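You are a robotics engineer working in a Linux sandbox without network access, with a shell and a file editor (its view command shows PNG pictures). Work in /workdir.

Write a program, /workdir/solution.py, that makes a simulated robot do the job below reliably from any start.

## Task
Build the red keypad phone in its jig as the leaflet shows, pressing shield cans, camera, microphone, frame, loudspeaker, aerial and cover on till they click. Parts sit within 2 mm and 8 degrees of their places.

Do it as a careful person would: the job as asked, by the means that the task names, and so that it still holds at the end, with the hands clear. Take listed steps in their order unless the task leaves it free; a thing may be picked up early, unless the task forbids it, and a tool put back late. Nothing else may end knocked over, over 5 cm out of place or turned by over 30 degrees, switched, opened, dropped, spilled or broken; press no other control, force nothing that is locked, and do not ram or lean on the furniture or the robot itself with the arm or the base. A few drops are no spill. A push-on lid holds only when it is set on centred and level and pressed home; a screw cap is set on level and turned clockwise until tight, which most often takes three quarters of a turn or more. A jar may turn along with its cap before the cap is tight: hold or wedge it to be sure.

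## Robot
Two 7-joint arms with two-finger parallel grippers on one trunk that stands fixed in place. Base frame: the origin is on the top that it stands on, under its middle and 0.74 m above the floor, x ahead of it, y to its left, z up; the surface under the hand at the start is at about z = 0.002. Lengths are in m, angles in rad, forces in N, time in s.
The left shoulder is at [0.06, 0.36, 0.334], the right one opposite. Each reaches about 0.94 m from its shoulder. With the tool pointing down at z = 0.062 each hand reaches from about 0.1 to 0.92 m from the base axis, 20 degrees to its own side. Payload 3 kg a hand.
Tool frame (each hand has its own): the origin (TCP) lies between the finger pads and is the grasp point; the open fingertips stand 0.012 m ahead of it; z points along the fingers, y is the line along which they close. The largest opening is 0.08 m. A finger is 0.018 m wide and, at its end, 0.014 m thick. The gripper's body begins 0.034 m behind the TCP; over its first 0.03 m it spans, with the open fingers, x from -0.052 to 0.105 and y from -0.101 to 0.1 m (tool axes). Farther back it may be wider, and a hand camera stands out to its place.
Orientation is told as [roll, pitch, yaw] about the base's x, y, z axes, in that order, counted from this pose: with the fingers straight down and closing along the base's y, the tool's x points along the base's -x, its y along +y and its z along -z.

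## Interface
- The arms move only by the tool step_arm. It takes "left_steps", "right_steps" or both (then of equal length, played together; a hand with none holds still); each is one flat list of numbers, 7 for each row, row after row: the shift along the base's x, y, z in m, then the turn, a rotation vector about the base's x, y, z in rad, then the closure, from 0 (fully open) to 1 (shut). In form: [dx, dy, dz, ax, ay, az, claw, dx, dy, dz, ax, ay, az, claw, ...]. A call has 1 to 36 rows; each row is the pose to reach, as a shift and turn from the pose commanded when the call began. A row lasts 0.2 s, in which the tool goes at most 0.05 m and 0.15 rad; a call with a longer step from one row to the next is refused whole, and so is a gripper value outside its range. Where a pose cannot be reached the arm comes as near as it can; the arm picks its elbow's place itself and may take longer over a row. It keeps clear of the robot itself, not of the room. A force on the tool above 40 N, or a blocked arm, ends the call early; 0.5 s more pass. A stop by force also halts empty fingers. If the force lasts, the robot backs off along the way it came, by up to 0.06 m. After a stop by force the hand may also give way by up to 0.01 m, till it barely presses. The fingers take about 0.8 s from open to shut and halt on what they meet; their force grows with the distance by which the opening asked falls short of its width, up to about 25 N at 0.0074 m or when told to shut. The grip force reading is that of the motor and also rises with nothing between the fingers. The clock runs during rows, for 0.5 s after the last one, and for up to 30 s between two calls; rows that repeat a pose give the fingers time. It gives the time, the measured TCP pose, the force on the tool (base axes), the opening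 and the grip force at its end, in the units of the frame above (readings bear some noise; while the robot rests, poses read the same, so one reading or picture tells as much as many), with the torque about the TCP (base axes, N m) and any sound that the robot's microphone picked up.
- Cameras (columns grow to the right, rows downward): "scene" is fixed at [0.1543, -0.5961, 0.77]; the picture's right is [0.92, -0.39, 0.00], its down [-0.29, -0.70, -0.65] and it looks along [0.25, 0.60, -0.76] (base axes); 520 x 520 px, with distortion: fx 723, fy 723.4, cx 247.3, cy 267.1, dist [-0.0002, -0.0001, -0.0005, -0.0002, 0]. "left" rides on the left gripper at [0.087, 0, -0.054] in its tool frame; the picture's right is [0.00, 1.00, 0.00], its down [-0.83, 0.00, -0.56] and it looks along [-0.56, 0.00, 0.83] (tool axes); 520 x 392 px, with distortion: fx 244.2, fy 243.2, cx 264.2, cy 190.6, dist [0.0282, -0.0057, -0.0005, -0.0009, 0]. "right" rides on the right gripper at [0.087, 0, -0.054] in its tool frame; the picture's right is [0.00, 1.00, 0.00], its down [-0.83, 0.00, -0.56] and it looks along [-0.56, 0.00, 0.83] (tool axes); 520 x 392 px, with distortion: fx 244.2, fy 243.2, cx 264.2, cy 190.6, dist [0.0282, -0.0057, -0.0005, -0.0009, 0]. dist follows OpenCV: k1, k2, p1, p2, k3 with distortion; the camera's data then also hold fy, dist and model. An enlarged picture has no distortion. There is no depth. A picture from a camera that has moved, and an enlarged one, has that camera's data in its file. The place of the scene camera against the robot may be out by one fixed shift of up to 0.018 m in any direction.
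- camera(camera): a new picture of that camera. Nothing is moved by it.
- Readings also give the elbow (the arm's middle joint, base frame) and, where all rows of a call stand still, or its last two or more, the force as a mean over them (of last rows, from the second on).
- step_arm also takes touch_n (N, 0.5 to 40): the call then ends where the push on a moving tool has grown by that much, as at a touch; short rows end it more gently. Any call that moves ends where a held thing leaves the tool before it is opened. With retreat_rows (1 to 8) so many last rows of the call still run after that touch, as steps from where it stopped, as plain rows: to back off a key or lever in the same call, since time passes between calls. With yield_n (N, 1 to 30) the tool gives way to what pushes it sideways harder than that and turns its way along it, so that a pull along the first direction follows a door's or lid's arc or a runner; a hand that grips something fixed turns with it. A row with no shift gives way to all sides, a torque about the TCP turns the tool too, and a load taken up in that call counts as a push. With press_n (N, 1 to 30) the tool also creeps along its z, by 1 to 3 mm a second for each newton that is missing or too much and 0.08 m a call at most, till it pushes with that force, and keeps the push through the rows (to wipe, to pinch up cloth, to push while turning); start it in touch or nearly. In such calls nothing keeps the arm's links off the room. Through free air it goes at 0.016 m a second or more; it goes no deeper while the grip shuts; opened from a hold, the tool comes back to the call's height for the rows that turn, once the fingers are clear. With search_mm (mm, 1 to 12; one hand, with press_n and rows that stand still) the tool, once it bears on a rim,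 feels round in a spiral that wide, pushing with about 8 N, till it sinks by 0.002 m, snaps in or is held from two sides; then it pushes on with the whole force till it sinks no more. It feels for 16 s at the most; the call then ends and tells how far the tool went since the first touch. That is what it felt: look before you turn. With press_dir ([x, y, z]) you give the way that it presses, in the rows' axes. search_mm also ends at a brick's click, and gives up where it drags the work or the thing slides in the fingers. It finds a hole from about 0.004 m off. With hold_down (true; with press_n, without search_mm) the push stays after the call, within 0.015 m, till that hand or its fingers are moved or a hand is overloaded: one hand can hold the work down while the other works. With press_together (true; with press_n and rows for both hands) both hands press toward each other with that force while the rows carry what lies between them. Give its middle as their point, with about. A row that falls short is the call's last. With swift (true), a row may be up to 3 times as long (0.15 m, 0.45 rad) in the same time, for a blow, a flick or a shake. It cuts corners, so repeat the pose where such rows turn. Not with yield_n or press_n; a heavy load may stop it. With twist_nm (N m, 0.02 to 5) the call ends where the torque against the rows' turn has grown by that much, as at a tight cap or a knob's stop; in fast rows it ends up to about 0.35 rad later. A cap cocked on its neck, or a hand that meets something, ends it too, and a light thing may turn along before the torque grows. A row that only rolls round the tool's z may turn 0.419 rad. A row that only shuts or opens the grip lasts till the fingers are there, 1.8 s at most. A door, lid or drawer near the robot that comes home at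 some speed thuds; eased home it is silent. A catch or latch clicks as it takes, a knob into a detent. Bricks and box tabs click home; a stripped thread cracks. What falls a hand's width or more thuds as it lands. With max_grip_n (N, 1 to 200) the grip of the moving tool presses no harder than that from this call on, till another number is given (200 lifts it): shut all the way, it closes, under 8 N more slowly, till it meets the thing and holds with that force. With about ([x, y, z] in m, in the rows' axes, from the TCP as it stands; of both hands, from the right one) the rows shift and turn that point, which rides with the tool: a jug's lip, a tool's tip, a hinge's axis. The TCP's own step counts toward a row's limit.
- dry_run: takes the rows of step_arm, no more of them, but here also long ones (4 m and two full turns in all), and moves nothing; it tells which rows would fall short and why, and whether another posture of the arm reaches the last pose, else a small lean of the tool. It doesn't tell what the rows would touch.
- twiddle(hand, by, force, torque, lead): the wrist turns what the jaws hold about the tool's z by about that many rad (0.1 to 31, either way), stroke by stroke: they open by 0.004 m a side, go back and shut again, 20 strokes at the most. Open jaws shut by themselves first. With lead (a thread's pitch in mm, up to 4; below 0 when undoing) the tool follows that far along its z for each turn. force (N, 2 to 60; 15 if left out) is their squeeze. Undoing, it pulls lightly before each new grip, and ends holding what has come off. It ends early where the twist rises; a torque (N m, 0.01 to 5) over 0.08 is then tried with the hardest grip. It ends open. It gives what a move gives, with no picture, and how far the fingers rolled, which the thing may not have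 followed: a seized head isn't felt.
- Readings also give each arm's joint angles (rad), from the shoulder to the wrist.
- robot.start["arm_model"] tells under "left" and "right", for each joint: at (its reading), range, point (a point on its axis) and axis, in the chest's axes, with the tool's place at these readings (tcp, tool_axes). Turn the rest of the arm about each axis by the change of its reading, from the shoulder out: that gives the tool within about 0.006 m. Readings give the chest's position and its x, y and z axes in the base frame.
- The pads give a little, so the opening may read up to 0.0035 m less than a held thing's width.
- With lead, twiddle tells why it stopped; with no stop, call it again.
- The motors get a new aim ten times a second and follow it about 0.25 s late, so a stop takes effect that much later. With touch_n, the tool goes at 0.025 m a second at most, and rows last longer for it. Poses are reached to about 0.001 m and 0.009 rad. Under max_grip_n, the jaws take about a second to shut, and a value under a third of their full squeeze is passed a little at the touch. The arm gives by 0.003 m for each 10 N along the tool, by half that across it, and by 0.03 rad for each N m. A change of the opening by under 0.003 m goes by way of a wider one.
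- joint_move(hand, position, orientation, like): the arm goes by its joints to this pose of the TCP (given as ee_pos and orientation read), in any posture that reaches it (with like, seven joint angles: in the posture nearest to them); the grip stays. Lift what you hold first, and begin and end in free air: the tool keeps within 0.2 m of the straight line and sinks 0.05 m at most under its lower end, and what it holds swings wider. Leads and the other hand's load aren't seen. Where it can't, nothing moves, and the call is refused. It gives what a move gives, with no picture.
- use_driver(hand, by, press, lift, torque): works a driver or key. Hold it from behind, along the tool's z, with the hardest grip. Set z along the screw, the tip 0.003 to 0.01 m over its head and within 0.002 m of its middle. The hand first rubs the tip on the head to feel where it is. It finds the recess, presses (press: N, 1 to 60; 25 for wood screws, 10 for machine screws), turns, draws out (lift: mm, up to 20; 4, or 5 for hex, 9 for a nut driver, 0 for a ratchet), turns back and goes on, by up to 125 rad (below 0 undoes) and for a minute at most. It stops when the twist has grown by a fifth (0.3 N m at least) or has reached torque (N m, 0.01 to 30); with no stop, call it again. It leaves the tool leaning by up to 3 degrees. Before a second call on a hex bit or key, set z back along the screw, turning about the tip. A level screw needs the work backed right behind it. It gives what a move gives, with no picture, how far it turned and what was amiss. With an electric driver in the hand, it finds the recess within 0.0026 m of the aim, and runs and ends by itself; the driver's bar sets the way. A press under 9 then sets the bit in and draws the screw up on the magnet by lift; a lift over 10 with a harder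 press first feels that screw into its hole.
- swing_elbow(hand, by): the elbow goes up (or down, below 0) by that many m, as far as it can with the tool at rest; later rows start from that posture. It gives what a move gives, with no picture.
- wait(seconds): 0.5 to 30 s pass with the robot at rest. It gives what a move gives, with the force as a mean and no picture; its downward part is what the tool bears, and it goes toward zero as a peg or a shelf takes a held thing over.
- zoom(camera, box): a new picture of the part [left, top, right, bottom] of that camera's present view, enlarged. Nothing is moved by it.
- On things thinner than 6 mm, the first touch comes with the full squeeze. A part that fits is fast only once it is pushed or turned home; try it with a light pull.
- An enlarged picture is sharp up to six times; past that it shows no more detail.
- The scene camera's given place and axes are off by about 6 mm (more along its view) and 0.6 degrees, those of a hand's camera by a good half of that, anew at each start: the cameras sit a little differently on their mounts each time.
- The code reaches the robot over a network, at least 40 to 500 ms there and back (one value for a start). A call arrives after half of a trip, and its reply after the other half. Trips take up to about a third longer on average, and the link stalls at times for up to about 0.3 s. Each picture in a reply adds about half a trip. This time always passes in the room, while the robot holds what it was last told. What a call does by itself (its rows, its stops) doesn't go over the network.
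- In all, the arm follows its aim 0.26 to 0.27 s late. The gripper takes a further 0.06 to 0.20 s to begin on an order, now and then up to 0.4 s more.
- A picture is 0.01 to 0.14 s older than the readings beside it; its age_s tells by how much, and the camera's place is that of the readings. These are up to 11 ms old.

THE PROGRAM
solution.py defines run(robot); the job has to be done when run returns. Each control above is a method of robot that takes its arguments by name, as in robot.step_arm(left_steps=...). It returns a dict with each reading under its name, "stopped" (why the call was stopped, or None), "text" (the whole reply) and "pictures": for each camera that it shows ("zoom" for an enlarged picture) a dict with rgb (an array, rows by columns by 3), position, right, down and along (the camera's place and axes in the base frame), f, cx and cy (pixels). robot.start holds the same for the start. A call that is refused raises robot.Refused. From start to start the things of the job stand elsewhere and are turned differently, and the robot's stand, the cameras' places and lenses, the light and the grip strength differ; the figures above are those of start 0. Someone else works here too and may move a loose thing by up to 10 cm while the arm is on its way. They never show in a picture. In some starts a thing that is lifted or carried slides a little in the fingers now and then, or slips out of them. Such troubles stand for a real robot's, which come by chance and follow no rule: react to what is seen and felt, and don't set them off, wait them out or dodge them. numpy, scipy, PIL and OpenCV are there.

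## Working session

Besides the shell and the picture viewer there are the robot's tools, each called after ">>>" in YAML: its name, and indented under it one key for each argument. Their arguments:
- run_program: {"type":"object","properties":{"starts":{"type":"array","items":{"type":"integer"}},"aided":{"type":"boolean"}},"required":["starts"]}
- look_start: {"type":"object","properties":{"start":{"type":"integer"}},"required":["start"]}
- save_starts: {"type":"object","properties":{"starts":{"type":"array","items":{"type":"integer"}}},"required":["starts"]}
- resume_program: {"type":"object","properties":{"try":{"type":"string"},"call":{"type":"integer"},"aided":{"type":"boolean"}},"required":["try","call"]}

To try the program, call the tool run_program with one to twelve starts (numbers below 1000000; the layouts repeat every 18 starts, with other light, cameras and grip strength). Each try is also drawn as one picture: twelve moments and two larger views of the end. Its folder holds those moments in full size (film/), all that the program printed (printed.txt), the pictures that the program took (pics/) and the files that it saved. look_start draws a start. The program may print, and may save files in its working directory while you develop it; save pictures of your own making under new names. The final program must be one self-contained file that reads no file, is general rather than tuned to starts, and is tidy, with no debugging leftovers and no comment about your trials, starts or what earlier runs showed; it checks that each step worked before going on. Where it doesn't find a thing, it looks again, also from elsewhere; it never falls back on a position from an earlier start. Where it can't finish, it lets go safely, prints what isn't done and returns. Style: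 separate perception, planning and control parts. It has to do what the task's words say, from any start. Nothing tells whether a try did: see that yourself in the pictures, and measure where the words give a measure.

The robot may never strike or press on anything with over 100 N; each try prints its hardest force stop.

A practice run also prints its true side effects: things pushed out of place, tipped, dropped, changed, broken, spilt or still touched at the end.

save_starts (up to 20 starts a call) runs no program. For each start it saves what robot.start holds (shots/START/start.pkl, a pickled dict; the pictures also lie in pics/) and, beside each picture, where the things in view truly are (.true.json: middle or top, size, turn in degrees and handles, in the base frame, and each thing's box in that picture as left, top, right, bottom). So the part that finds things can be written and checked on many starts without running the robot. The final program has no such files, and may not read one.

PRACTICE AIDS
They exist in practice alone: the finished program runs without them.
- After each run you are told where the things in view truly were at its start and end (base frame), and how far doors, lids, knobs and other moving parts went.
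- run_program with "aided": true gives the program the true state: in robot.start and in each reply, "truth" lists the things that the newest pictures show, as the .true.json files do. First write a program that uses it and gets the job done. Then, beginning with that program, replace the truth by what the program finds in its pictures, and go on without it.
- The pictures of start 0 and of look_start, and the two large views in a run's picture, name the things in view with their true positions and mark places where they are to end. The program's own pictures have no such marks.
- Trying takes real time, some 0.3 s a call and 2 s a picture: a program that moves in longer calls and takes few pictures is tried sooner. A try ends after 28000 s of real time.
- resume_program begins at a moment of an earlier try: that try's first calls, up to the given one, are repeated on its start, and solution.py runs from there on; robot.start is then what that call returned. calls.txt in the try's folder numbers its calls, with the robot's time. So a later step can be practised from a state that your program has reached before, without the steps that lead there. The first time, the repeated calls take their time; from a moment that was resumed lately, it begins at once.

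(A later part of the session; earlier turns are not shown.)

```bash
cd /workdir && cat src/a_base.py src/b_models.py
```

```text
"""Builds the red keypad phone in its jig.

Lengths are in millimetres and angles in radians; only the calls to the robot use metres.
Sections: geometry, part models, perception, planning, control, the job.
"""
import itertools
from dataclasses import dataclass, field

import cv2
import numpy as np
from scipy.ndimage import gaussian_filter1d
from scipy.optimize import least_squares
from scipy.spatial.transform import Rotation

# ======================================================================================
# Geometry: poses are 4 x 4 matrices
# ======================================================================================

UP = np.array([0.0, 0.0, 1.0])
FINGERS_DOWN = np.diag([-1.0, 1.0, -1.0, 1.0])


def pose(position=(0, 0, 0), turn=(0, 0, 0)):
    """Pose from a position and a rotation vector."""
    T = np.eye(4)
    T[:3, :3] = cv2.Rodrigues(np.array(turn, float))[0]
    T[:3, 3] = position
    return T


def flat(x, y, z=0.0, yaw=0.0):
    return pose((x, y, z), (0, 0, yaw))


def inverse(T):
    out = np.eye(4)
    out[:3, :3] = T[:3, :3].T
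    out[:3, 3] = -T[:3, :3].T @ T[:3, 3]
    return out


def apply(T, points):
    return np.asarray(points, float) @ T[:3, :3].T + T[:3, 3]


def shifted(T, shift):
    """T moved along the base axes."""
    out = T.copy()
    out[:3, 3] += shift
    return out


def raised(T, height):
    return shifted(T, (0, 0, height))


def rotvec(R):
    return Rotation.from_matrix(R[:3, :3]).as_rotvec()


def yaw_of(T):
    return np.arctan2(T[1, 0] - T[0, 1], T[0, 0] + T[1, 1])


def tilt_of(T):
    return np.arccos(np.clip(T[2, 2], -1, 1))


def levelled(T):
    return flat(*T[:3, 3], yaw_of(T))


def wrap(angle, period=2 * np.pi):
    return (angle + period / 2) % period - period / 2


def unit(v):
    return v / np.maximum(np.linalg.norm(v, axis=-1, keepdims=True), 1e-12)


def tool_down(x, y, z, yaw):
    return flat(x, y, z, yaw) @ FINGERS_DOWN


def between(A, B, share):
    """Pose on the straight way from A to B."""
    T = pose(turn=share * rotvec(B[:3, :3] @ A[:3, :3].T)) @ A
    T[:3, 3] = A[:3, 3] + share * (B[:3, 3] - A[:3, 3])
    return T


# ======================================================================================
# Part models: flat patches stacked from the bottom up, as seen from above.
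# A part's origin is the middle of its underside, and its +y points to the phone's top.
# ======================================================================================


def box(x, y, width, length, radius=0.0):
    """Counter-clockwise outline of a rectangle with rounded corners."""
    outline = []
    for quarter, (sx, sy) in enumerate([(1, 1), (-1, 1), (-1, -1), (1, -1)]):
        for angle in (quarter + np.linspace(0, 1, 7 if radius else 1)) * np.pi / 2:
            outline.append([x + sx * (width / 2 - radius) + radius * np.cos(angle),
                            y + sy * (length / 2 - radius) + radius * np.sin(angle)])
    return np.array(outline)


def disc(x, y, diameter):
    angles = np.linspace(0, 2 * np.pi, 32, endpoint=False)
    return np.c_[x + diameter / 2 * np.cos(angles), y + diameter / 2 * np.sin(angles)]


@dataclass
class Patch:
    outline: np.ndarray
    z: float
    colour: tuple = None  # None: an opening
    foot: float = None  # the patch tops a block that reaches down to here
    lip: float = None  # height of a recess's edge


def pocket(outer, inner, top, floor, rim_colour, floor_colour):
    """A rim with a chamfered lead-in round a recess."""
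    return [Patch(outer, top, rim_colour), Patch(inner, floor, floor_colour, lip=top - 1)]


def log_colour(rgb):
    return np.log(np.asarray(rgb, np.float32) + 20)


class Model:
    """The shape and look of a thing: a height map, sample points on its edges and on its faces."""

    CELL = 0.2

    def __init__(self, patches, symmetry=1):
        self.patches, self.symmetry = patches, symmetry
        corners = np.vstack([p.outline for p in patches])
        self.size = np.r_[np.ptp(corners, axis=0), max(p.z for p in patches)]
        self.radius = np.linalg.norm(corners, axis=1).max()
        self.corner = corners.min(0) - 2
        self.labels = np.full(np.ceil((self.size[1::-1] + 4) / self.CELL).astype(int), -1, np.int32)
        for i, patch in enumerate(patches):
            cells = np.round((patch.outline - self.corner) / self.CELL * 16).astype(np.int32)
            cv2.fillPoly(self.labels, [cells], i, shift=4)
        self.known = np.array([p.colour is not None for p in patches] + [False])
        self.heights = np.where(self.known, [p.z for p in patches] + [0], -np.inf)
        self.colours = log_colour([p.colour or (0, 0, 0) for p in patches] + [(0, 0, 0)])
        self.points, self.normals, self.contrasts, self.owners = self._edge_samples()
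        self.face_points, self.face_owners = self._face_samples()

    def label_at(self, xy):
        cells = np.round((xy[..., :2] - self.corner) / self.CELL).astype(int)
        cells = np.clip(cells, 0, np.array(self.labels.shape[::-1]) - 1)
        return self.labels[cells[..., 1], cells[..., 0]]

    def height_at(self, xy):
        return self.heights[self.label_at(xy)]

    def _edge_samples(self):
        samples = []
        for i, patch in enumerate(self.patches):
            ring = np.vstack([patch.outline, patch.outline[:1]])
            along = np.r_[0, np.cumsum(np.linalg.norm(np.diff(ring, axis=0), axis=1))]
            count = int(max(12, along[-1] / np.clip(self.radius / 14, 0.5, 2.5)))
            at = (np.arange(count) + 0.5) * along[-1] / count
            side = np.searchsorted(along, at) - 1
            tangent = unit(ring[side + 1] - ring[side])
            xy = ring[side] + tangent * (at - along[side])[:, None]
            normal = np.c_[tangent[:, 1], -tangent[:, 0]]
            inner, outer = self.label_at(xy - 0.35 * normal), self.label_at(xy + 0.35 * normal)
            contrast = self.colours[i] - self.colours[outer]
            signed = self.known[i] & self.known[outer] & (np.linalg.norm(contrast, axis=1) > 0.4)
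            contrast = unit(contrast) * signed[:, None]
            keep = (inner == i) & (outer < i)
            for z in [patch.lip or patch.z] + ([] if patch.foot is None else [patch.foot]):
                rows = np.c_[xy, np.full(count, z), normal, np.zeros(count), contrast, np.full(count, i)]
                samples.append(rows[keep])
        samples = np.vstack(samples)
        return samples[:, :3], samples[:, 3:6], samples[:, 6:9], samples[:, 9].astype(int)

    def _face_samples(self):
        step = self.radius / 22
        xy = np.mgrid[-self.radius:self.radius:step, -self.radius:self.radius:step].reshape(2, -1).T
        labels = self.label_at(xy)
        keep = self.known[labels]
        for shift in ((1, 0), (0, 1), (-1, 0), (0, -1)):
            keep &= self.label_at(xy + np.array(shift) * max(0.4, step / 3)) == labels
        return np.c_[xy, self.heights[labels]][keep], labels[keep]

    def hides(self, points, eye):
        """Whether the thing stands between the points and the eye; all in its own frame."""
        rays = eye - points
        rises = np.array([0.5, 1.0, 1.7, 2.6, 3.8, 5.5, 8.0])[:, None, None]
        probes = points + rays / np.maximum(rays[:, 2:], 1.0) * rises
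        return np.any(self.height_at(probes) > probes[..., 2] + 0.3, axis=0)


RED, BLACK, GOLD, STEEL = (145, 55, 52), (45, 48, 52), (170, 145, 60), (155, 165, 160)
GREEN, WHITE, CHIP = (52, 115, 95), (190, 200, 200), (50, 52, 55)


def jig_model():
    patches = [Patch(box(0, 0, 92.2, 162.1, 6), 9.8, (150, 158, 150))]
    for sx, sy in itertools.product((-1, 1), repeat=2):
        patches += [Patch(box(sx * 30.0, sy * 58.3, 5, 12.1), 13.4, BLACK, foot=10.3),
                    Patch(box(sx * 21.45, sy * 66.95, 12.1, 5), 13.4, BLACK, foot=10.3)]
    return Model(patches, symmetry=2)


def shell_model():
    return Model(
        [Patch(box(0, 0, 54, 128, 4.5), 7.5, RED, foot=0.3), Patch(box(0, 0, 50.8, 124.8, 3), 1.2, RED, lip=6.5)]
        + pocket(box(0, 17.1, 47.6, 63.6, 2.5), box(0, 17.1, 43.7, 59.6, 0.8), 4.8, 1.2, RED, RED)
        + pocket(box(0, 54.3, 18.2, 10.2, 2.5), box(0, 54.3, 15.6, 7.6, 1.3), 4.8, 1.2, RED, RED)
        + [Patch(box(0, 18.6, 37.9, 50.8, 0.8), 1.4, (52, 60, 58)), Patch(box(0, 54.3, 9.6, 1.5, 0.7), 1.3, BLACK),
           Patch(box(0, -38.6, 42.6, 40.7), 0.6)])


def earpiece_model():
    return Model([Patch(box(0, 0, 15, 7, 1), 2.6, BLACK, foot=0), Patch(box(0, 0, 8, 5, 0.6), 2.8, STEEL),
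                  Patch(box(-5.7, 0, 1.4, 4), 2.9, GOLD), Patch(box(5.7, 0, 1.4, 4), 2.9, GOLD)], symmetry=2)


def display_model():
    return Model([Patch(box(0, 0, 43, 59, 0.8), 2.4, (145, 158, 158), foot=0),
                  Patch(box(0, 13.2, 26, 9), 2.45, WHITE), Patch(box(0, -19.8, 24, 17.6), 2.45, (175, 120, 50)),
                  Patch(box(0, -24.6, 16, 3.7), 3.2, (160, 140, 55))])


def keypad_model():
    domes = [Patch(disc(x, y, 4.3), 4.7, (122, 130, 122)) for x in (-15, 0, 15) for y in (1.7, -4.4, -11, -17.6)]
    return Model([Patch(box(0, 0, 49.7, 46.8, 3), 4.5, (170, 180, 172), foot=2.4),
                  Patch(box(-17, 14, 9.5, 10.7, 2.5), 4.7, (60, 135, 85)),
                  Patch(box(17, 14, 9.5, 10.7, 2.5), 4.7, (165, 78, 74))] + domes)


def board_model():
    chips = [(-9, 29, 17.7, 13.5, 2.4), (13.5, 29, 8.5, 6.4, 2.4), (-12, 6, 9.2, 9.2, 1.7), (3, 7, 6.2, 7.2, 1.7),
             (-16, -44, 6.1, 6.1, 1.7)]
    contacts = [Patch(box(x, y, 1.3, 4.2), 3.5, GOLD) for x in (-2.5, 0, 2.5) for y in (-18.3, -25.3)]
    return Model(
        [Patch(box(0, 0, 50, 124, 3), 1.0, GREEN, foot=0)]
        + pocket(box(0, 50, 11.4, 11.4, 1.8), box(0, 50, 8.9, 8.9, 0.6), 3.6, 1.0, STEEL, GREEN)
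        + pocket(box(14, -53, 9.8, 9.8, 2.2), box(14, -53, 7.5, 7.5, 1.2), 2.5, 1.0, STEEL, GREEN)
        + [Patch(box(-9, 29, 22.1, 18, 1), 2.3, STEEL), Patch(box(-9, 29, 20.6, 16.4, 0.4), 1, GREEN, lip=2.7),
           Patch(box(13.5, 29, 13.1, 10.9, 1), 2.3, STEEL), Patch(box(13.5, 29, 11.6, 9.4, 0.4), 1, GREEN, lip=2.7)]
        + [Patch(box(x, y, w, h), z, CHIP) for x, y, w, h, z in chips]
        + [Patch(box(15, 4.1, 4, 6), 2.1, STEEL), Patch(box(-6.1, -54.9, 8, 6), 2.8, STEEL),
           Patch(box(0, -21.8, 17, 27, 0.5), 3.3, STEEL), Patch(box(0, -21.8, 10.9, 12.8), 3.45, CHIP)] + contacts)


def can_model(width, length, height):
    holes = [Patch(disc(sx * width / 4, sy * length / 4, 1.05), height, BLACK) for sx in (-1, 1) for sy in (-1, 1)]
    return Model([Patch(box(0, 0, width - 0.15, length - 0.15, 1.2), height - 0.2, STEEL, foot=0)] + holes, symmetry=2)


def microphone_model():
    return Model([Patch(box(0, 0, 7, 7, 0.9), 2.1, (48, 95, 160), foot=0), Patch(disc(0, 0, 4.35), 2.3, GOLD)],
                 symmetry=4)


def camera_model():
    return Model([Patch(box(0, 0, 8.4, 8.4, 0.4), 3.6, BLACK, foot=0), Patch(disc(0, 0, 6.4), 5.6, BLACK),
                  Patch(disc(0, 0, 3.2), 5.7, (35, 65, 115))], symmetry=4)


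def frame_model():
    rims = [(box(-14.5, 52.3, 10, 16, 2), box(-14.5, 52.3, 7.8, 13.8, 1), 6.3),
            (box(15.8, 53.9, 13, 12, 2), box(15.8, 53.9, 10.8, 9.8, 1), 6.3),
            (disc(-7.8, 26, 27), disc(-7.8, 26, 24.7), 6.3), (disc(15.3, 20, 13), disc(15.3, 20, 10.8), 5.5),
            (box(0, -19.1, 43.2, 58.2, 2.5), box(0, -19.1, 40.8, 55.8, 1), 6.4),
            (box(0, -54.7, 42.8, 12, 2), box(0, -54.7, 40.8, 9.9, 1), 5.5)]
    return Model(
        [Patch(box(0, 0, 50, 124, 3), 6.6, BLACK, foot=0.3), Patch(box(0, 0, 47.4, 121.6, 2), 3.8, BLACK, lip=6.9)]
        + [patch for outer, inner, top in rims for patch in pocket(outer, inner, top, 3.8, BLACK, BLACK)]
        + [Patch(box(0, 50, 12, 12), 3.8), Patch(box(0, -22, 16, 26.1), 3.8),
           Patch(np.array([(8.1, -12.6), (12.1, -9), (8.1, -9)]), 3.85, WHITE)]
        + [Patch(box(x, 6.9, 1.9, 3.8), 4, GOLD) for x in (-15, -11.5, -8)])


def aerial_model():
    bars = [(-10.4, 2.5, 14), (-12, -2.5, 11), (-10.4, 0, 8), (-2, 0, 4.8)]
    posts = [(-16.8, 0, 6), (-7, -1.25, 3.5), (-3.9, 1.25, 3.5)]
    trace = [box(s * x, s * y, w, 1.1) for x, y, w in bars for s in (-1, 1)]
    trace += [box(s * x, s * y, 1.1, h) for x, y, h in posts for s in (-1, 1)]
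    return Model([Patch(box(0, 0, 40, 9, 1), 4, BLACK, foot=0)] + [Patch(t, 4.1, (150, 105, 62)) for t in trace],
                 symmetry=2)


def motor_model():
    return Model([Patch(disc(0, 0, 10), 2.8, STEEL, foot=0), Patch(disc(0, 0, 7.2), 3.1, (190, 175, 75))], symmetry=0)


def loudspeaker_model():
    return Model([Patch(disc(0, 0, 24), 4, BLACK, foot=0), Patch(disc(0, 0, 15), 5.3, STEEL)], symmetry=0)


def sim_model():
    outline = np.array([(7.5, -12.5), (7.5, 9.5), (4.5, 12.5), (-7.5, 12.5), (-7.5, -12.5)])
    return Model([Patch(outline, 0.8, (190, 175, 50), foot=0)])


def torch_model():
    return Model([Patch(box(0, 0, 10, 9, 1), 5.6, WHITE, foot=0), Patch(disc(0, 0, 3), 5.8, (195, 190, 90))],
                 symmetry=2)


def jack_model():
    pads = [Patch(box(x, y, 1.1, 2.2), 5.1, (185, 160, 70)) for x in (-2, 2) for y in (-3, 3)]
    return Model([Patch(box(0, 0, 7, 13, 0.5), 5, (180, 105, 55), foot=0)] + pads, symmetry=2)


def battery_model():
    contacts = [Patch(box(x, 23.6, 2.3, 6.3), 6.6, GOLD) for x in (-15, -11.5, -8)]
    return Model([Patch(box(0, 0, 40, 55, 0.8), 6.5, (48, 75, 122), foot=0),
                  Patch(box(0, 22.5, 38, 8.3), 6.55, (175, 185, 195))] + contacts)


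def cover_model():
    slots = [Patch(box(-7.8, 26.2 + 3.2 * k, w, 1.2, 0.6), 11.6, BLACK) for k, w in
             ((-2, 12), (-1, 17), (0, 19), (1, 17), (2, 12))]
    return Model([Patch(box(0, 0, 54, 128, 4.5), 10.7, RED, foot=0), Patch(box(0, 50.2, 13, 13, 3), 11.6, BLACK),
                  Patch(disc(15, 54.1, 7), 11.6, WHITE)] + slots)
```

```bash
cd /workdir && cat src/c_see.py src/e_kin.py
```

```text
# ======================================================================================
# Perception: hand cameras
# ======================================================================================

PICTURE = np.array([520, 392])
NOMINAL_FOCAL = 244.0
NOMINAL_MOUNT = np.array([[0, -0.8271, -0.5621, 86.5], [1, 0, 0, 0], [0, -0.5621, 0.8271, -53.7], [0, 0, 0, 1]])


class Eye:
    """A hand camera: how it sits on its tool, and how its reported place differs from the tool's readings."""

    def __init__(self):
        self.mount = NOMINAL_MOUNT.copy()
        self.focal_gain = 1.0
        self.differences = []

    def tool_pose(self, picture, reading):
        """The tool's pose from the camera's reported place, which is steadier than the reading."""
        camera = np.eye(4)
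        axes = np.array([picture["right"], picture["down"], picture["along"]]).T
        camera[:3, :3], camera[:3, 3] = Rotation.from_matrix(axes).as_matrix(), 1000 * np.array(picture["position"])
        expected = reading @ NOMINAL_MOUNT
        self.differences.append(np.r_[camera[:3, 3] - expected[:3, 3], rotvec(camera @ inverse(expected))])
        bias = np.mean(self.differences, axis=0)
        camera[:3, :3] = pose(turn=-bias[3:])[:3, :3] @ camera[:3, :3]
        return shifted(camera, -bias[:3]) @ inverse(NOMINAL_MOUNT)


class View:
    """One enlarged picture, with the pose of the tool and the opening of the fingers at the time."""

    def __init__(self, picture, eye, tool, opening):
        self.image = log_colour(picture["rgb"])
        self.focal, self.centre = picture["f"], np.array([picture["cx"], picture["cy"]])
        self.eye, self.tool, self.opening = eye, tool, opening

    @property
    def camera(self):
        return self.tool @ self.eye.mount

    def project(self, points):
        local = apply(inverse(self.camera), points)
        return local[..., :2] / np.maximum(local[..., 2:], 1.0) * self.focal * self.eye.focal_gain + self.centre

    def pixel_size(self, point):
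        return np.linalg.norm(point - self.camera[:3, 3]) / self.focal

    def sees(self, points, margin=3):
        """Whether the points lie in the picture, and not behind a finger."""
        pixels = self.project(points)
        inside = np.all((pixels > margin) & (pixels < PICTURE - 1 - margin), axis=-1)
        start = self.eye.mount[:3, 3]
        rays = apply(inverse(self.tool), points) - start
        half = self.opening / 2
        for side, (width, thickness, z0, z1) in itertools.product((-1, 1), [(9.5, 15, -12, 12.3), (14, 32, -45, -8)]):
            corners = np.array([[-width, side * (half + 0.6), z0], [width, side * (half + thickness), z1]])
            crossings = (corners.reshape(2, *[1] * (rays.ndim - 1), 3) - start) / (rays + 1e-9)
            enter, leave = crossings.min(0).max(-1), crossings.max(0).min(-1)
            inside &= (enter > leave) | (enter > 0.995)
        return inside

    def sample(self, pixels, blur=0.0):
        image = cv2.GaussianBlur(self.image, (0, 0), blur) if blur > 0.6 else self.image
        return cv2.remap(image, pixels.astype(np.float32), None, cv2.INTER_LINEAR, borderMode=cv2.BORDER_REPLICATE)


# ======================================================================================
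# Perception: fitting a model's edges to pictures
# ======================================================================================

LEVEL = np.array([50, 50, 1e-3, 1e-5, 1e-5, 1.0])  # how far a fit may go: shift along and turn about x, y, z
UPRIGHT = np.array([50, 50, 50, 1e-5, 1e-5, 1.0])
FREE = np.array([50, 50, 50, 1.0, 1.0, 1.0])


class Trace:
    """The strength of the picture's edges along short lines across a model's visible edges."""

    HALF = 14
    FAINT = 0.025

    def __init__(self, model, T, view, reach, cover=()):
        eye = view.camera[:3, 3]
        points = apply(T, model.points)
        seen = view.sees(points) & ~model.hides(model.points, apply(inverse(T), eye))
        for other, place in cover:
            seen &= ~other.hides(apply(inverse(place), points), apply(inverse(place), eye))
        self.view, self.index, points = view, np.flatnonzero(seen), points[seen]
        self.pixels = view.project(points)
        outward = model.normals[seen] @ T[:3, :3].T
        along = unit(view.project(points + 0.1 * np.cross(T[:3, 2], outward)) - self.pixels)
        self.across = along[:, ::-1] * [1, -1]
        self.across *= np.sign(np.sum(self.across * (view.project(points + 0.1 * outward) - self.pixels), 1))[:, None]
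        self.pixel_size = view.pixel_size(T[:3, 3])
        self.step = max(0.7, reach / self.pixel_size / (self.HALF - 3))
        self.offsets = np.arange(-self.HALF, self.HALF + 1) * self.step
        local = apply(inverse(view.camera), points)
        slope = np.c_[self.across * view.focal, -np.sum(self.across * (self.pixels - view.centre), 1)] / local[:, 2:]
        slope = slope @ view.camera[:3, :3].T
        self.jacobian = np.c_[slope, np.cross(points - T[:3, 3], slope)]
        self.strength = np.zeros((len(points), len(self.offsets)))
        if len(points):
            lines = self.pixels[:, None] + self.across[:, None] * self.offsets[:, None]
            sideways = np.array([-1.5, 0, 1.5])[:, None, None, None] * self.step * along[:, None]
            taps = view.sample((lines + sideways).reshape(-1, len(self.offsets), 2), 0.5 * self.step)
            gradient = gaussian_filter1d(taps.reshape(3, *lines.shape[:2], 3).mean(0), 1.0, axis=1, order=1)
            contrast = model.contrasts[seen][:, None]
            signed = np.maximum(-np.sum(gradient * contrast, -1), 0)
            self.strength = np.where(contrast.any(-1), signed, np.linalg.norm(gradient, axis=-1))

    def peaks(self):
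        """Per line, 0 to 1 at each local peak of the edge strength, and 0 elsewhere."""
        s = self.strength
        peak = (s >= np.roll(s, 1, 1)) & (s > np.roll(s, -1, 1))
        peak[:, [0, -1]] = False
        return peak * s**2 / (s**2 + self.FAINT**2) * np.sqrt(s / (s.max(1, keepdims=True, initial=0) + 1e-9))

    def nearest(self, window):
        """Per line, the offset in pixels and the weight of the best edge within about the window."""
        spread = max(window / self.pixel_size, 1.5)
        merit = self.peaks() * np.exp(-0.5 * (self.offsets / spread) ** 2)
        rows, best = np.arange(len(merit)), np.clip(merit.argmax(1), 1, 2 * self.HALF - 1)
        before, here, after = (self.strength[rows, best + k] for k in (-1, 0, 1))
        between_steps = np.clip((before - after) / (2 * (before - 2 * here + after) - 1e-9), -0.5, 0.5)
        return self.offsets[best] + between_steps * self.step, merit[rows, best]


def moved(T, change):
    """T shifted and turned about its own origin, in base axes."""
    out = pose(turn=change[3:]) @ T
    out[:3, 3] = T[:3, 3] + change[:3]
    return out


def sweep(model, T, views, reach, cover=()):
    """The best pose on a grid of shifts and turns within the thing's own plane."""
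    steps = np.linspace(-reach, reach, 11)
    turns = steps * min(1 / model.radius, 0.2 / reach) if model.symmetry else [0.0]
    grid = np.array(list(itertools.product(steps, steps, turns)))
    changes = np.c_[grid[:, :2] @ T[:3, :2].T, grid[:, 2:] * T[:3, 2]]
    score = -1e-3 * np.linalg.norm(grid, axis=1)
    for view in views:
        trace = Trace(model, T, view, 1.3 * reach, cover)
        merit = gaussian_filter1d(trace.peaks(), 1.2, axis=1, mode="constant")
        cells = np.round(changes @ trace.jacobian.T / trace.step).astype(int) + trace.HALF
        score += merit[np.arange(len(merit)), np.clip(cells, 0, 2 * trace.HALF)].sum(1)
    return moved(T, changes[score.argmax()])


@dataclass
class Fit:
    pose: np.ndarray
    support: float  # share of the visible edges that the pictures show
    likeness: float  # share of the visible faces that have their colour
    visible: float  # share of the edges in view

    @property
    def score(self):
        return self.support * self.likeness


def fit(model, T, views, reach=3.0, freedom=LEVEL, cover=(), axes=np.eye(4)):
    """Refines a pose that is out by up to about reach. The freedom is given along the axes."""
    start, spin = T, np.kron(np.eye(2), axes[:3, :3])
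    stiffness = spin @ np.diag((freedom * [1, 1, 1, 1, 1, 1 if model.symmetry else 1e-3]) ** -2) @ spin.T
    while reach > 0.7:
        T = sweep(model, T, views, reach, cover)
        reach /= 3
    for window in (0.7, 0.5, 0.35, 0.25):
        rows, targets, weights = [], [], []
        for view in views:
            trace = Trace(model, T, view, 2.5 * window, cover)
            offsets, merit = trace.nearest(window)
            noise = max(0.25, 0.8 * trace.pixel_size) / trace.pixel_size
            rows.append(trace.jacobian / noise), targets.append(offsets / noise), weights.append(merit)
        rows, targets, weights = np.vstack(rows), np.concatenate(targets), np.concatenate(weights)
        gone = np.r_[T[:3, 3] - start[:3, 3], rotvec(T @ inverse(start))]
        change = np.zeros(6)
        for _ in range(4):
            w = weights / (1 + (targets - rows @ change) ** 2) / 4
            change = np.linalg.solve(rows.T * w @ rows + stiffness, rows.T * w @ targets - stiffness @ gone)
        T = moved(T, change)
    visible = len(weights) / len(model.points) / len(views)
    return Fit(T, float(weights.mean()) if len(weights) else 0.0, likeness(model, T, views, cover), visible)


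def colour_distance(seen, expected):
    """Squared distance between log colours, in which brightness counts for little."""
    difference = seen - expected
    brightness = difference.mean(-1)
    tint = difference - brightness[..., None]
    return np.sum(tint**2, -1) / 0.25**2 + brightness**2 / 0.6**2


def likeness(model, T, views, cover=()):
    matches = []
    points = apply(T, model.face_points)
    for view in views:
        eye = view.camera[:3, 3]
        seen = view.sees(points) & ~model.hides(model.face_points, apply(inverse(T), eye))
        for other, place in cover:
            seen &= ~other.hides(apply(inverse(place), points), apply(inverse(place), eye))
        if seen.any():
            colours = view.sample(view.project(points[seen])[None], 1.0)[0]
            matches.append(1 / (1 + colour_distance(colours, model.colours[model.face_owners[seen]]) ** 2 / 4))
    return float(np.concatenate(matches).mean()) if matches else 0.0


# ======================================================================================
# Planning: arm kinematics
# ======================================================================================


def turn_about(axis, angle):
    """Rotation matrices (n, 3, 3) about unit axes (n, 3) by angles (n)."""
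    K = np.cross(np.eye(3), axis[..., None, :])
    s, c = np.sin(angle)[..., None, None], np.cos(angle)[..., None, None]
    return np.eye(3) + s * K + (1 - c) * (K @ K)


def angle_about(axis, a, b):
    """Angle about the axis that takes a to b; both stand square to it."""
    return np.arctan2(np.sum(axis * np.cross(a, b), -1), np.sum(a * b, -1))


class Kinematics:
    """Forward and closed-form inverse kinematics of one arm, from the robot's arm model."""

    def __init__(self, model, chest):
        self.at = np.array(model["at"])
        self.limits = np.array(model["range"])
        self.axes = unit(np.array(model["axis"]))
        self.points = apply(chest, 1000 * np.array(model["point"]))
        self.axes = self.axes @ chest[:3, :3].T
        self.tool = np.eye(4)
        self.tool[:3, :3] = Rotation.from_matrix(np.array(model["tool_axes"]).T).as_matrix()
        self.tool[:3, 3] = 1000 * np.array(model["tcp"])
        self.tool = chest @ self.tool
        shoulder, upper, elbow, wrist, _, flange = self.points[1:]
        self.shoulder = shoulder
        self.upper_arm, self.forearm = np.linalg.norm(elbow - shoulder), np.linalg.norm(wrist - elbow)
        along = self.tool[:3, 2]
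        self.wrist_back = (self.tool[:3, 3] - wrist) @ along
        aside = self.tool[:3, 3] - wrist - self.wrist_back * along
        self.wrist_aside = np.linalg.norm(aside)
        upper_axis = unit(upper - shoulder)
        fore_axis = self.axes[4] * np.sign(self.axes[4] @ (elbow - wrist))
        self.upper_offset = np.arccos(upper_axis @ unit(elbow - shoulder))
        self.fore_offset = np.arccos(fore_axis @ unit(elbow - wrist))
        plane = np.cross(fore_axis, shoulder - wrist)
        natural = [upper_axis, plane, fore_axis, np.cross(along, aside), along]
        self.signs = [np.sign(a @ b) for a, b in zip(self.axes[2:], natural)]

    def forward(self, q):
        """Joint points (n, 7, 3), joint axes (n, 7, 3) and tool poses (n, 4, 4) for angles (n, 7)."""
        q = np.atleast_2d(q)
        R, t = np.tile(np.eye(3), (len(q), 1, 1)), np.zeros((len(q), 3))
        points, axes = [], []
        for i in range(7):
            points.append(R @ self.points[i] + t)
            axes.append(R @ self.axes[i])
            R = turn_about(axes[i], q[:, i] - self.at[i]) @ R
            t = points[i] - R @ self.points[i]
        tools = np.tile(np.eye(4), (len(q), 1, 1))
        tools[:, :3, :3], tools[:, :3, 3] = R @ self.tool[:3, :3], R @ self.tool[:3, 3] + t
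        return np.stack(points, 1), np.stack(axes, 1), tools

    def postures(self, T, steps=120):
        """All joint angles (n, 7) within the limits that reach T, sampled round the tool's axis."""
        phi = np.tile(np.linspace(0, 2 * np.pi, steps, endpoint=False), 4)[:, None]
        branch = np.tile(np.repeat([1.0, -1.0], steps), 2)[:, None]
        flip = np.repeat([1.0, -1.0], 2 * steps)[:, None]
        along = np.broadcast_to(T[:3, 2], (len(phi), 3))
        aside = np.cos(phi) * T[:3, 0] + np.sin(phi) * T[:3, 1]
        wrist = T[:3, 3] - self.wrist_back * along - self.wrist_aside * aside
        span = np.linalg.norm(self.shoulder - wrist, axis=1, keepdims=True)
        back = (self.shoulder - wrist) / span
        a, b = self.upper_arm, self.forearm
        with np.errstate(invalid="ignore"):
            at_wrist = np.arccos((b * b + span**2 - a * a) / (2 * b * span)) + self.fore_offset
            at_shoulder = np.arccos((a * a + span**2 - b * b) / (2 * a * span)) + self.upper_offset
            u, v = np.sum(back * aside, 1, keepdims=True), np.sum(back * along, 1, keepdims=True)
            lean = np.arctan2(v, u) + branch * np.arccos(np.cos(at_wrist) / np.hypot(u, v))
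        fore = np.cos(lean) * aside + np.sin(lean) * along
        plane = unit(np.cross(fore, back))
        upper = -np.cos(at_shoulder) * back + np.sin(at_shoulder) * np.cross(back, plane)
        wanted = [s * w for s, w in zip(self.signs, [upper, plane, fore, np.cross(along, aside), along])]
        wanted = [flip * unit(np.cross(self.axes[0], upper))] + wanted + [T[:3, 0]]
        held = list(self.axes[1:]) + [self.tool[:3, 0]]
        R, q = np.tile(np.eye(3), (len(phi), 1, 1)), np.zeros((len(phi), 7))
        for i in range(7):
            axis = R @ self.axes[i]
            angle = angle_about(axis, R @ held[i], wanted[i])
            R = turn_about(axis, angle) @ R
            middle = self.limits[i].mean()
            q[:, i] = middle + wrap(self.at[i] + angle - middle)
        return q[self.joint_room(q) > 0]

    def joint_room(self, q):
        """How far the joint nearest to a limit stands from it."""
        return np.minimum(q - self.limits[:, 0], self.limits[:, 1] - q).min(-1)
```

```bash
cd /workdir && cat dev/lib.py dev/xarm2.py dev/p1.py dev/mk.sh tmp/r.py
```

```text
import glob,pickle,sys,time
for f in sorted(glob.glob('/workdir/src/[a-e]_*.py')): exec(compile(open(f).read(),f,'exec'))
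from PIL import Image
sys.path.insert(0,'/workdir/dev')
from mont import mont
np.set_printoptions(suppress=True,linewidth=170,precision=2)
D=np.radians
def eye0():
    e=Eye(); e.mount=NOMINAL_MOUNT@pose((.78,.56,-4.66),np.array([-1.54,-3.38,2.88])/1000); return e
def loadview(f,eye,bias=(-1.04,-.63,-.15,1.08e-3,.69e-3,-.21e-3)):
    p=pickle.load(open(f,'rb')); C=np.eye(4); C[:3,:3]=Rotation.from_matrix(np.array([p['right'],p['down'],p['along']]).T).as_matrix(); C[:3,3]=np.array(p['position'])*1000
    b=np.array(bias); C[:3,:3]=pose(turn=-b[3:])[:3,:3]@C[:3,:3]; C[:3,3]-=b[:3]
    v=View(p,eye,C@inverse(NOMINAL_MOUNT),1000*p.get('width',.08)); v.name=f.split('/')[-1]; return v
def rgb(v,g=1): return (255*(np.clip(np.exp(v.image)-20,0,255)/255)**(1/g)).astype('u1')
def overlay(v,items,g=1,cover=()):
    im=rgb(v,g).copy()
    for m,T in items:
        t=Trace(m,T,v,.6,cover); o,w=t.nearest(.25)
        for u,wi in zip(t.pixels,w): cv2.circle(im,(int(u[0]*16),int(u[1]*16)),18,(0,255,0) if wi>.4 else (255,0,255),-1,cv2.LINE_AA,4)
    return im
def desc(T): return '%.2f %.2f %.2f yaw %.1f tilt %.1f'%(*T[:3,3],np.degrees(yaw_of(T)),np.degrees(tilt_of(T)))
import pickle
from PIL import Image
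np.set_printoptions(suppress=True,linewidth=170,precision=2)
D=np.radians
def desc(T): return '%.2f %.2f %.2f yaw %.1f tilt %.1f'%(*T[:3,3],np.degrees(yaw_of(T)),np.degrees(tilt_of(T)))
class XA:
    def __init__(s,robot,h,model=None):
        s.r=robot;s.h=h;s.K=Kinematics((model or robot.start['arm_model'])[h],flat(0,0,334));s.eye=Eye();s.take(robot.start);s.claw=1-s.w/80.2;s.n=0
    def take(s,r,show=None):
        s.last=r;s.q=np.array(r[s.h+'_joint angles']);s.T=np.eye(4)
        s.T[:3,:3]=Rotation.from_euler('xyz',r[s.h+'_orientation']).as_matrix()@FINGERS_DOWN[:3,:3];s.T[:3,3]=1000*np.array(r[s.h+'_ee_pos']);s.read=s.T.copy()
        s.w=1000*r[s.h+'_width'];s.F=np.array(r[s.h+'_contact_force'])
        extra={k:v for k,v in r.items() if k not in('text','pictures','truth','arm_model','clock','stopped') and not k.startswith(('left','right','chest','stop'))}
        if r['stopped'] or extra or show: print('  ',show or '',(r['stopped'] or '')[:70].replace('the force on the tool','F'),extra or '','tip %.2f'%(s.T[2,3]-12),'xy',s.T[:2,3],'F',s.F,'w %.2f'%s.w,'g',r[s.h+'_grasp_force'])
        if 'out of reach' in r['text']: print('SHORT')
    def step(s,T,v=45,hold=0,show=None,**k):
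        d=T[:3,3]-s.T[:3,3];w=rotvec(T@inverse(s.T));n=int(max(1,np.ceil(np.linalg.norm(d)/v),np.ceil(np.linalg.norm(w)/.14)))
        rows=[]
        for i in range(1,n+1): rows+=[*map(float,d*i/n/1000),*map(float,w*i/n),float(np.clip(s.claw,0,1))]
        r=s.r.step_arm(**{s.h+'_steps':rows+rows[-7:]*hold},**k);s.take(r,show);return r
    def jq(s,T,like=None):
        try: s.take(s.r.joint_move(hand=s.h,position=list(T[:3,3]/1000),orientation=list(Rotation.from_matrix((T@FINGERS_DOWN)[:3,:3]).as_euler('xyz')),like=list(s.q if like is None else like))); return True
        except s.r.Refused as e: print('   REFUSED',e,desc(T@FINGERS_DOWN)); return False
    def fine(s,T,tol=.35,tries=6):
        for i in range(tries):
            if i: s.step(raised(s.T,2))
            if not s.jq(T): s.step(T)
            s.shot(None,T[:3,3],20); e=s.T[:3,3]-T[:3,3]
            if abs(e).max()<tol+.03*i: break
        print('   fine',i+1,e,np.degrees(rotvec(s.T@inverse(T))))
    def grip(s,w,show=None,**k):
        s.claw=1-w/80.2; return s.step(s.T,show=show,**k)
    def jm(s,T):
        Q=s.K.postures(T); like=Q[np.argmin(abs(Q[:,2])+abs(Q[:,4]))]
        r=s.r.joint_move(hand=s.h,position=list(T[:3,3]/1000),orientation=list(Rotation.from_matrix((T@FINGERS_DOWN)[:3,:3]).as_euler('xyz')),like=list(like));s.take(r)
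    def shot(s,name,pt,rad):
        c=apply(inverse(s.T@s.eye.mount),pt);u=264.2+244.2*c[0]/c[2];v=190.6+243.2*c[1]/c[2]
        z=np.clip(196/(244*rad/c[2]),1,6);hh=196/z;w=260/z;u=np.clip(u,w,520-w);v=np.clip(v,hh,392-hh)
        r=s.r.zoom(camera=s.h,box=[float(max(0,u-w)),float(max(0,v-hh)),float(min(520,u+w)),float(min(392,v+hh))]);p=dict(r['pictures']['zoom'])
        s.T=s.eye.tool_pose(p,s.read); p['tool']=s.T;p['truth']=r.get('truth');p['width']=s.w/1000
        if name: s.n+=1; pickle.dump(p,open('%02d_'%s.n+name+'.pkl','wb'))
        return View(p,s.eye,s.T,s.w)
    def view(s,name,pt,rad,yaw,ang,height,jm=False):
        pt=np.array(pt,float);T=tool_down(0,0,0,yaw);fw=np.array([np.cos(yaw),np.sin(yaw),0])
        T[:3,3]=pt+[0,0,height]-fw*height*np.tan(ang)-apply(T,NOMINAL_MOUNT[:3,3])
        if jm: s.jm(raised(T,max(0,70-T[2,3])))
        s.step(T); return s.shot(name,pt,rad)
M=dict(shell=shell_model(),earpiece=earpiece_model(),display=display_model(),keypad=keypad_model(),board=board_model(),scan=can_model(15,13,2.6),lcan=can_model(24,20,2.6),microphone=microphone_model(),camera=camera_model(),frame=frame_model(),aerial=aerial_model(),motor=motor_model(),speaker=loudspeaker_model(),sim=sim_model(),torch=torch_model(),jack=jack_model(),battery=battery_model(),cover=cover_model())
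P=dict(shell=(536.5,315.9,2,-115.1),board=(300.4,314.9,13.1,-112.3),display=(266.9,240,13.1,-118.3),keypad=(234.1,167.2,13.2,-111.3),frame=(440.3,155.6,2,-2.3),cover=(446.5,-96.2,2,-38.9),earpiece=(330.1,-61.8,13.3,-91.1),microphone=(284,-56.9,13.3,-91.2),torch=(236.1,-58,13.1,-91.2),aerial=(234.9,-119.8,13.2,-91.2),speaker=(283.2,-102.9,13.1,-91),scan=(328.1,-155.8,11.3,-91.2),motor=(282.2,-153,13.1,-91),sim=(233.7,-183.8,13.1,-91.1),jack=(281.2,-196.7,13.1,-91),camera=(327.5,-197.6,13.1,-91),lcan=(353.1,-277.4,1.6,-134.2),battery=(421.3,-308.8,2.2,175.8))
P={k:flat(*v[:3],D(v[3])) for k,v in P.items()}
J=flat(315.07,19.81,2,D(-89.9)); PH=J@flat(0,0,10)
# host, seat in host frame, grip axis, tip height above the part's underside, tip floor in phone frame, offset
S=dict(shell=('jig',(0,0,10),'x',1.5,0,0),earpiece=('shell',(0,54.3,1.2),'x',.6,4.8,-4.8),display=('shell',(0,17.1,1.2),'y',.7,4.8,0),keypad=('shell',(0,-38.5,0),'x',2.7,7.5,0),board=('shell',(0,0,4.8),'x',-.5,7.5,0),
 scan=('board',(13.5,29,1),'y',.4,7.5,0),lcan=('board',(-9,29,1),'y',.8,7.5,0),microphone=('board',(14,-53,1),'x',0,7.5,5),camera=('board',(0,50,1),'x',1,8.4,0),frame=('board',(0,0,1),'x',2.5,7.5,0),
 aerial=('frame',(0,-54.7,3.8),'y',1.6,12.7,0),motor=('frame',(15.3,20,3.8),'y',.4,12.7,0),speaker=('frame',(-7.8,26,3.8),'y',1.6,12.2,0),sim=('frame',(0,-22,2.5),'x',-.8,12.2,0),torch=('frame',(15.8,53.9,3.8),'x',2.8,12.7,0),jack=('frame',(-14.5,52.3,3.8),'x',2.5,12.7,0),battery=('frame',(0,-19.1,3.8),'x',3.3,12.7,0),cover=('shell',(0,0,7.5),'x',4,7.5,0))
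HOST=dict(jig=J,shell=PH,board=PH@flat(0,0,4.8),frame=PH@flat(0,0,5.8))
def seat_of(n): return HOST[S[n][0]]@flat(*S[n][1])
def setup(robot):
    L=XA(robot,'left',ARM if 'arm_model' not in robot.start else None); L.eye.mount=NOMINAL_MOUNT@pose((.78,.56,-4.66),np.array([-1.54,-3.38,2.88])/1000); return L
def grasp(n):
    _,_,ax,tip,_,off=S[n]; best=None
    for yaw in ((90,-90) if ax=='x' else (0,180)):
        G=tool_down(0,0,tip+12.3,D(yaw))@flat(-off,0); c=sum(abs(wrap(yaw_of(X@G@FINGERS_DOWN)+D(20))) for X in (P[n],PH))
        if best is None or c<best[0]: best=(c,G)
    return best[1],M[n].size[0 if ax=='x' else 1]
def rad(n): return min(M[n].radius*1.1+3,60)
def top(n,T): return apply(T,(0,0,M[n].size[2]))
def inhand(L,n,H,name):
    v=L.shot(name,top(n,L.T@H),rad(n)); f=fit(M[n],L.T@H,[v],1.5,np.array([.2,1,3,.1,.1,.3]),axes=L.T)
    H2=inverse(L.T)@f.pose; d=inverse(H)@H2; print('   in hand',d[:3,3],np.degrees(rotvec(d)),'sup %.2f'%f.support); return H2
def travel(L,T):
    L.step(raised(L.T,max(0,60-L.T[2,3]))); L.step(raised(T,60-T[2,3]))
def pick(L,n,squeeze=3):
    print('==',n); G,w=grasp(n); L.claw=1-min(80,w+5)/80.2; T=P[n]@G
    travel(L,T); L.step(raised(T,12))
    v=L.shot(None,top(n,P[n]),rad(n)); f=fit(M[n],P[n],[v],2.5); print('   seen',(inverse(P[n])@f.pose)[:3,3],'sup %.2f'%f.support)
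    P[n]=f.pose; T=P[n]@G; L.jq(raised(T,M[n].size[2]+1)); L.fine(T); H=inverse(L.T)@fit(M[n],P[n],[L.shot(None,top(n,P[n]),rad(n))],1).pose; print('   in tool',H[:3,3])
    L.grip(max(w-squeeze,4.3),'closed'); L.step(raised(L.T,15),v=10)
    return inhand(L,n,H,n+'_held')
def place(L,n,H,gap=.5):
    seat=seat_of(n)
    def target(H):
        T=levelled(seat@inverse(H)@FINGERS_DOWN)@FINGERS_DOWN; T[:3,3]+=seat[:3,3]-(T@H)[:3,3]; return raised(T,max(0,S[n][4]+12+12.3-T[2,3])+gap)
    travel(L,target(H)); L.step(raised(target(H),8)); L.jq(raised(target(H),3.5)); L.fine(target(H))
    H=inhand(L,n,H,n+'_down'); print('   part vs seat',(inverse(seat)@L.T@H)[:3,3], 'tip in phone %.2f'%(L.T[2,3]-24.3),'F',L.F)
    L.grip(L.w+4,'opened'); L.step(raised(L.T,30),v=10); T=check(L,n)
    if n in HOST: HOST[n]=flat(*T[:2,3],seat[2,3],yaw_of(T))
def check(L,n,tag='_set'):
    seat=seat_of(n); c=top(n,seat); r=min(M[n].radius*1.1+3,70); yaw=yaw_of(L.T@FINGERS_DOWN); w=L.claw; L.claw=0
    vs=[L.view(n+tag,c,r,yaw,D(45),100),L.view(n+tag+'2',c,r,yaw,D(10),100+r)]; f=max((fit(M[n],raised(seat,z),vs,2,FREE) for z in (0,1.5,3)),key=lambda f:f.score); d=inverse(seat)@f.pose
    print('   RESULT',n,d[:3,3],np.degrees(rotvec(d)),'sup %.2f'%f.support); return f.pose
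def press(L,n,force=10,at=(0,0),yaw=None):
    seat=seat_of(n); L.claw=1; c=apply(seat,(*at,M[n].size[2])); T=tool_down(c[0],c[1],c[2]+12.3,yaw_of(L.T@FINGERS_DOWN) if yaw is None else yaw)
    L.step(raised(T,20)); L.jq(raised(T,3)); t=L.last['clock']
    r=L.step(L.T,hold=8,press_n=force,show='pressed'); print('   tip over nominal top %.2f'%(L.T[2,3]-T[2,3]),r['clock']-t); L.step(raised(L.T,20),v=10); return r
#!/bin/bash
# dev/mk.sh run-file : builds an experiment
cd /workdir; python - <<'P' > tmp/arm.py
import pickle,numpy as np
m=pickle.load(open('shots/0/start.pkl','rb'))['arm_model']; print('ARM=',{h:{k:np.array(v).tolist() for k,v in m[h].items()} for h in ('left','right')})
P
cat src/[a-e]_*.py tmp/arm.py dev/xarm2.py dev/p1.py $1 > solution.py
def run(robot):
    R=XA(robot,'right');L=setup(robot)
    R.jm(tool_down(380,-560,330,0)); L.jm(tool_down(400,200,200,0))
    for n in ('shell','earpiece','display','keypad','board','scan'):
        place(L,n,pick(L,n))
    print({k:desc(v) for k,v in HOST.items()})
    print(press(L,'scan',10)['text'][-300:]); check(L,'scan')
```

```bash
cd /workdir && cat runs/017_start0/printed.txt | tail -70; tail -5 runs/017_start0/calls.txt; ls runs/017_start0 | head -50
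```

```text
   in hand [-0.01 -0.12 -0.01] [-0.33  0.27 -0.06] sup 0.81
   part vs seat [-0.05 -0.09  0.61] tip in phone 2.17 F [ 0.8 -0.7 -0.1]
   opened   tip 14.20 xy [315.7  19.8] F [-0.3  0.9 -0.2] w 57.60 g 0.0
   RESULT shell [ 0.01  0.23 -0.16] [ 0.1   0.12 -0.14] sup 0.80
== earpiece
   seen [-0.06  0.23 -0.  ] sup 0.92
   fine 2 [0.3  0.14 0.28] [-0.08  0.17 -0.02]
   in tool [-4.46  0.05 13.16]
   closed   tip 14.60 xy [325.9 -61.6] F [ 0.4 -0.5 -0.1] w 14.40 g 7.8
   in hand [-0.14  0.01  0.99] [-0.12 -0.98 -0.01] sup 0.90
   fine 1 [ 0.1   0.04 -0.15] [ 0.09 -0.14 -0.05]
   in hand [-0.01  0.01 -0.01] [ 0.2  -0.18 -0.15] sup 0.86
   part vs seat [-0.05  0.16  4.09] tip in phone 5.16 F [ 1.1 -0.6  0.7]
   opened   tip 17.60 xy [365.3  19.6] F [ 0.3 -0.5  0.1] w 18.40 g 0.1
   RESULT earpiece [0.04 0.03 0.71] [ 0.6  -0.82 -0.75] sup 0.74
== display
   seen [ 0.41 -0.07  0.  ] sup 0.79
   fine 2 [ 0.19 -0.31  0.23] [-0.04  0.04 -0.08]
   in tool [ 0.21 -0.46 13.23]
   closed   tip 14.40 xy [267.1 239.6] F [0.8 0.2 0. ] w 58.20 g 7.4
   in hand [-0.01  0.62  1.39] [ 2.72 -0.49  0.  ] sup 0.75
   fine 1 [ 0.03  0.09 -0.19] [ 0.15 -0.01 -0.27]
   in hand [-0.04 -0.03  0.11] [-0.22  0.03  0.05] sup 0.83
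   part vs seat [-0.17  0.01  4.47] tip in phone 5.11 F [ 0.3  0.5 -0.4]
   opened   tip 17.30 xy [332.1  19.7] F [-0.5  0.7 -0.3] w 62.40 g 0.0
   RESULT display [-0.07 -0.11  1.14] [ 0.09 -0.06  0.57] sup 0.86
== keypad
   seen [0.08 0.01 0.  ] sup 0.87
   fine 1 [-0.12  0.07 -0.2 ] [ 0.15 -0.11 -0.07]
   in tool [ 0.03  0.13 14.8 ]
   closed   tip 16.00 xy [234.  167.1] F [ 0.4 -0.2 -0.6] w 49.30 g 9.3
   in hand [ 0.01  0.08 -0.06] [ 0.13 -0.26 -0.18] sup 0.81
   fine 1 [-0.29  0.08 -0.29] [-0.05  0.01  0.03]
   in hand [-0.02 -0.    0.04] [0.11 0.05 0.05] sup 0.92
   part vs seat [-0.09 -0.3   5.19] tip in phone 7.70 F [ 0.5  0.4 -0.4]
   opened   tip 19.90 xy [276.5  19.9] F [ 0.2  0.2 -0.5] w 53.20 g 0.2
   RESULT keypad [ 0.22 -0.31  0.11] [ 0.08 -0.25  0.11] sup 0.91
== board
   seen [-0.1   0.13  0.  ] sup 0.89
   fine 1 [-0.31 -0.13  0.29] [-0.07  0.05  0.04]
   in tool [-0.08  0.25 12.09]
   closed   tip 13.00 xy [300.2 314.9] F [-0.4  0.4  0.5] w 49.50 g 7.8
   in hand [0.13 0.1  0.08] [-0.02 -0.55 -0.  ] sup 0.87
   fine 1 [-0.23 -0.33  0.15] [ 0.14 -0.01 -0.03]
   in hand [-0.01 -0.01  0.1 ] [-0.02  0.14 -0.03] sup 0.84
   part vs seat [ 0.3  -0.25  3.73] tip in phone 8.14 F [ 0.5  0.7 -0.8]
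   opened   tip 20.60 xy [315.   19.6] F [-0.3 -0.6 -0.5] w 53.60 g 0.0
   RESULT board [-0.57 -0.4   0.27] [ 0.04 -0.01  0.16] sup 0.85
== scan
   seen [0.1  0.16 0.  ] sup 0.91
   fine 2 [ 0.13  0.11 -0.3 ] [-0.23 -0.15  0.09]
   in tool [ 0.06 -0.01 12.4 ]
   closed   tip 11.60 xy [ 328.4 -156. ] F [-0.7  0.6  0. ] w 12.60 g 7.7
   in hand [0.01 0.32 0.34] [ 3.3  -0.05 -0.19] sup 0.86
   fine 4 [-0.19 -0.03  0.31] [-0.03 -0.21  0.19]
   in hand [0.01 0.01 0.01] [ 0.45 -0.06  0.29] sup 0.95
   part vs seat [ 0.04 -0.04  2.76] tip in phone 8.31 F [-0.5  0.2  2.6]
   opened   tip 20.80 xy [343.3   7. ] F [-0.3  0.5  1.4] w 17.10 g 0.0
   RESULT scan [ 0.39 -0.18  1.45] [-0.57 -0.53 -0.1 ] sup 0.92
{'jig': '315.07 19.81 2.00 yaw -89.9 tilt 0.0', 'shell': '315.30 19.80 12.00 yaw -90.0 tilt 0.0', 'board': '314.89 20.37 16.80 yaw -89.9 tilt 0.0', 'frame': '315.07 19.81 17.80 yaw -89.9 tilt 0.0'}
   pressed  {'heard': 'snap'} tip 20.80 xy [344.5   6.6] F [-0.9  1.1  8.6] w 0.00 g 17.7
   tip over nominal top 0.10 2.299999999999983
0.1
right_joint angles: [-0.569, -0.524, 0.009, 2.594, 0.007, 1.075, -0.569]
right_elbow: [-0.0121, -0.3109, 0.6491]
left joints allow a turn about the tool's z of: [3.84, -3.491]
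chest position: [0.0001, 0.0, 0.3342]
chest axes: [[1.0, 0.0, 0.0001], [0.0, 1.0, 0.0], [-0.0001, 0.0, 1.0]]
heard: snap
   RESULT scan [0.66 0.56 0.38] [-0.41 -0.69 -0.18] sup 0.78
177 141.2 s step_arm
178 142.6 s step_arm
179 142.6 s zoom
180 143.6 s step_arm
181 143.7 s zoom
01_shell_held.pkl
02_shell_down.pkl
03_shell_set.pkl
04_shell_set2.pkl
05_earpiece_held.pkl
06_earpiece_down.pkl
07_earpiece_set.pkl
08_earpiece_set2.pkl
09_display_held.pkl
10_display_down.pkl
11_display_set.pkl
12_display_set2.pkl
13_keypad_held.pkl
14_keypad_down.pkl
15_keypad_set.pkl
16_keypad_set2.pkl
17_board_held.pkl
18_board_down.pkl
19_board_set.pkl
20_board_set2.pkl
21_scan_held.pkl
22_scan_down.pkl
23_scan_set.pkl
24_scan_set2.pkl
25_scan_set.pkl
26_scan_set2.pkl
calls.txt
film
film.png
pics
printed.txt
solution.py
```

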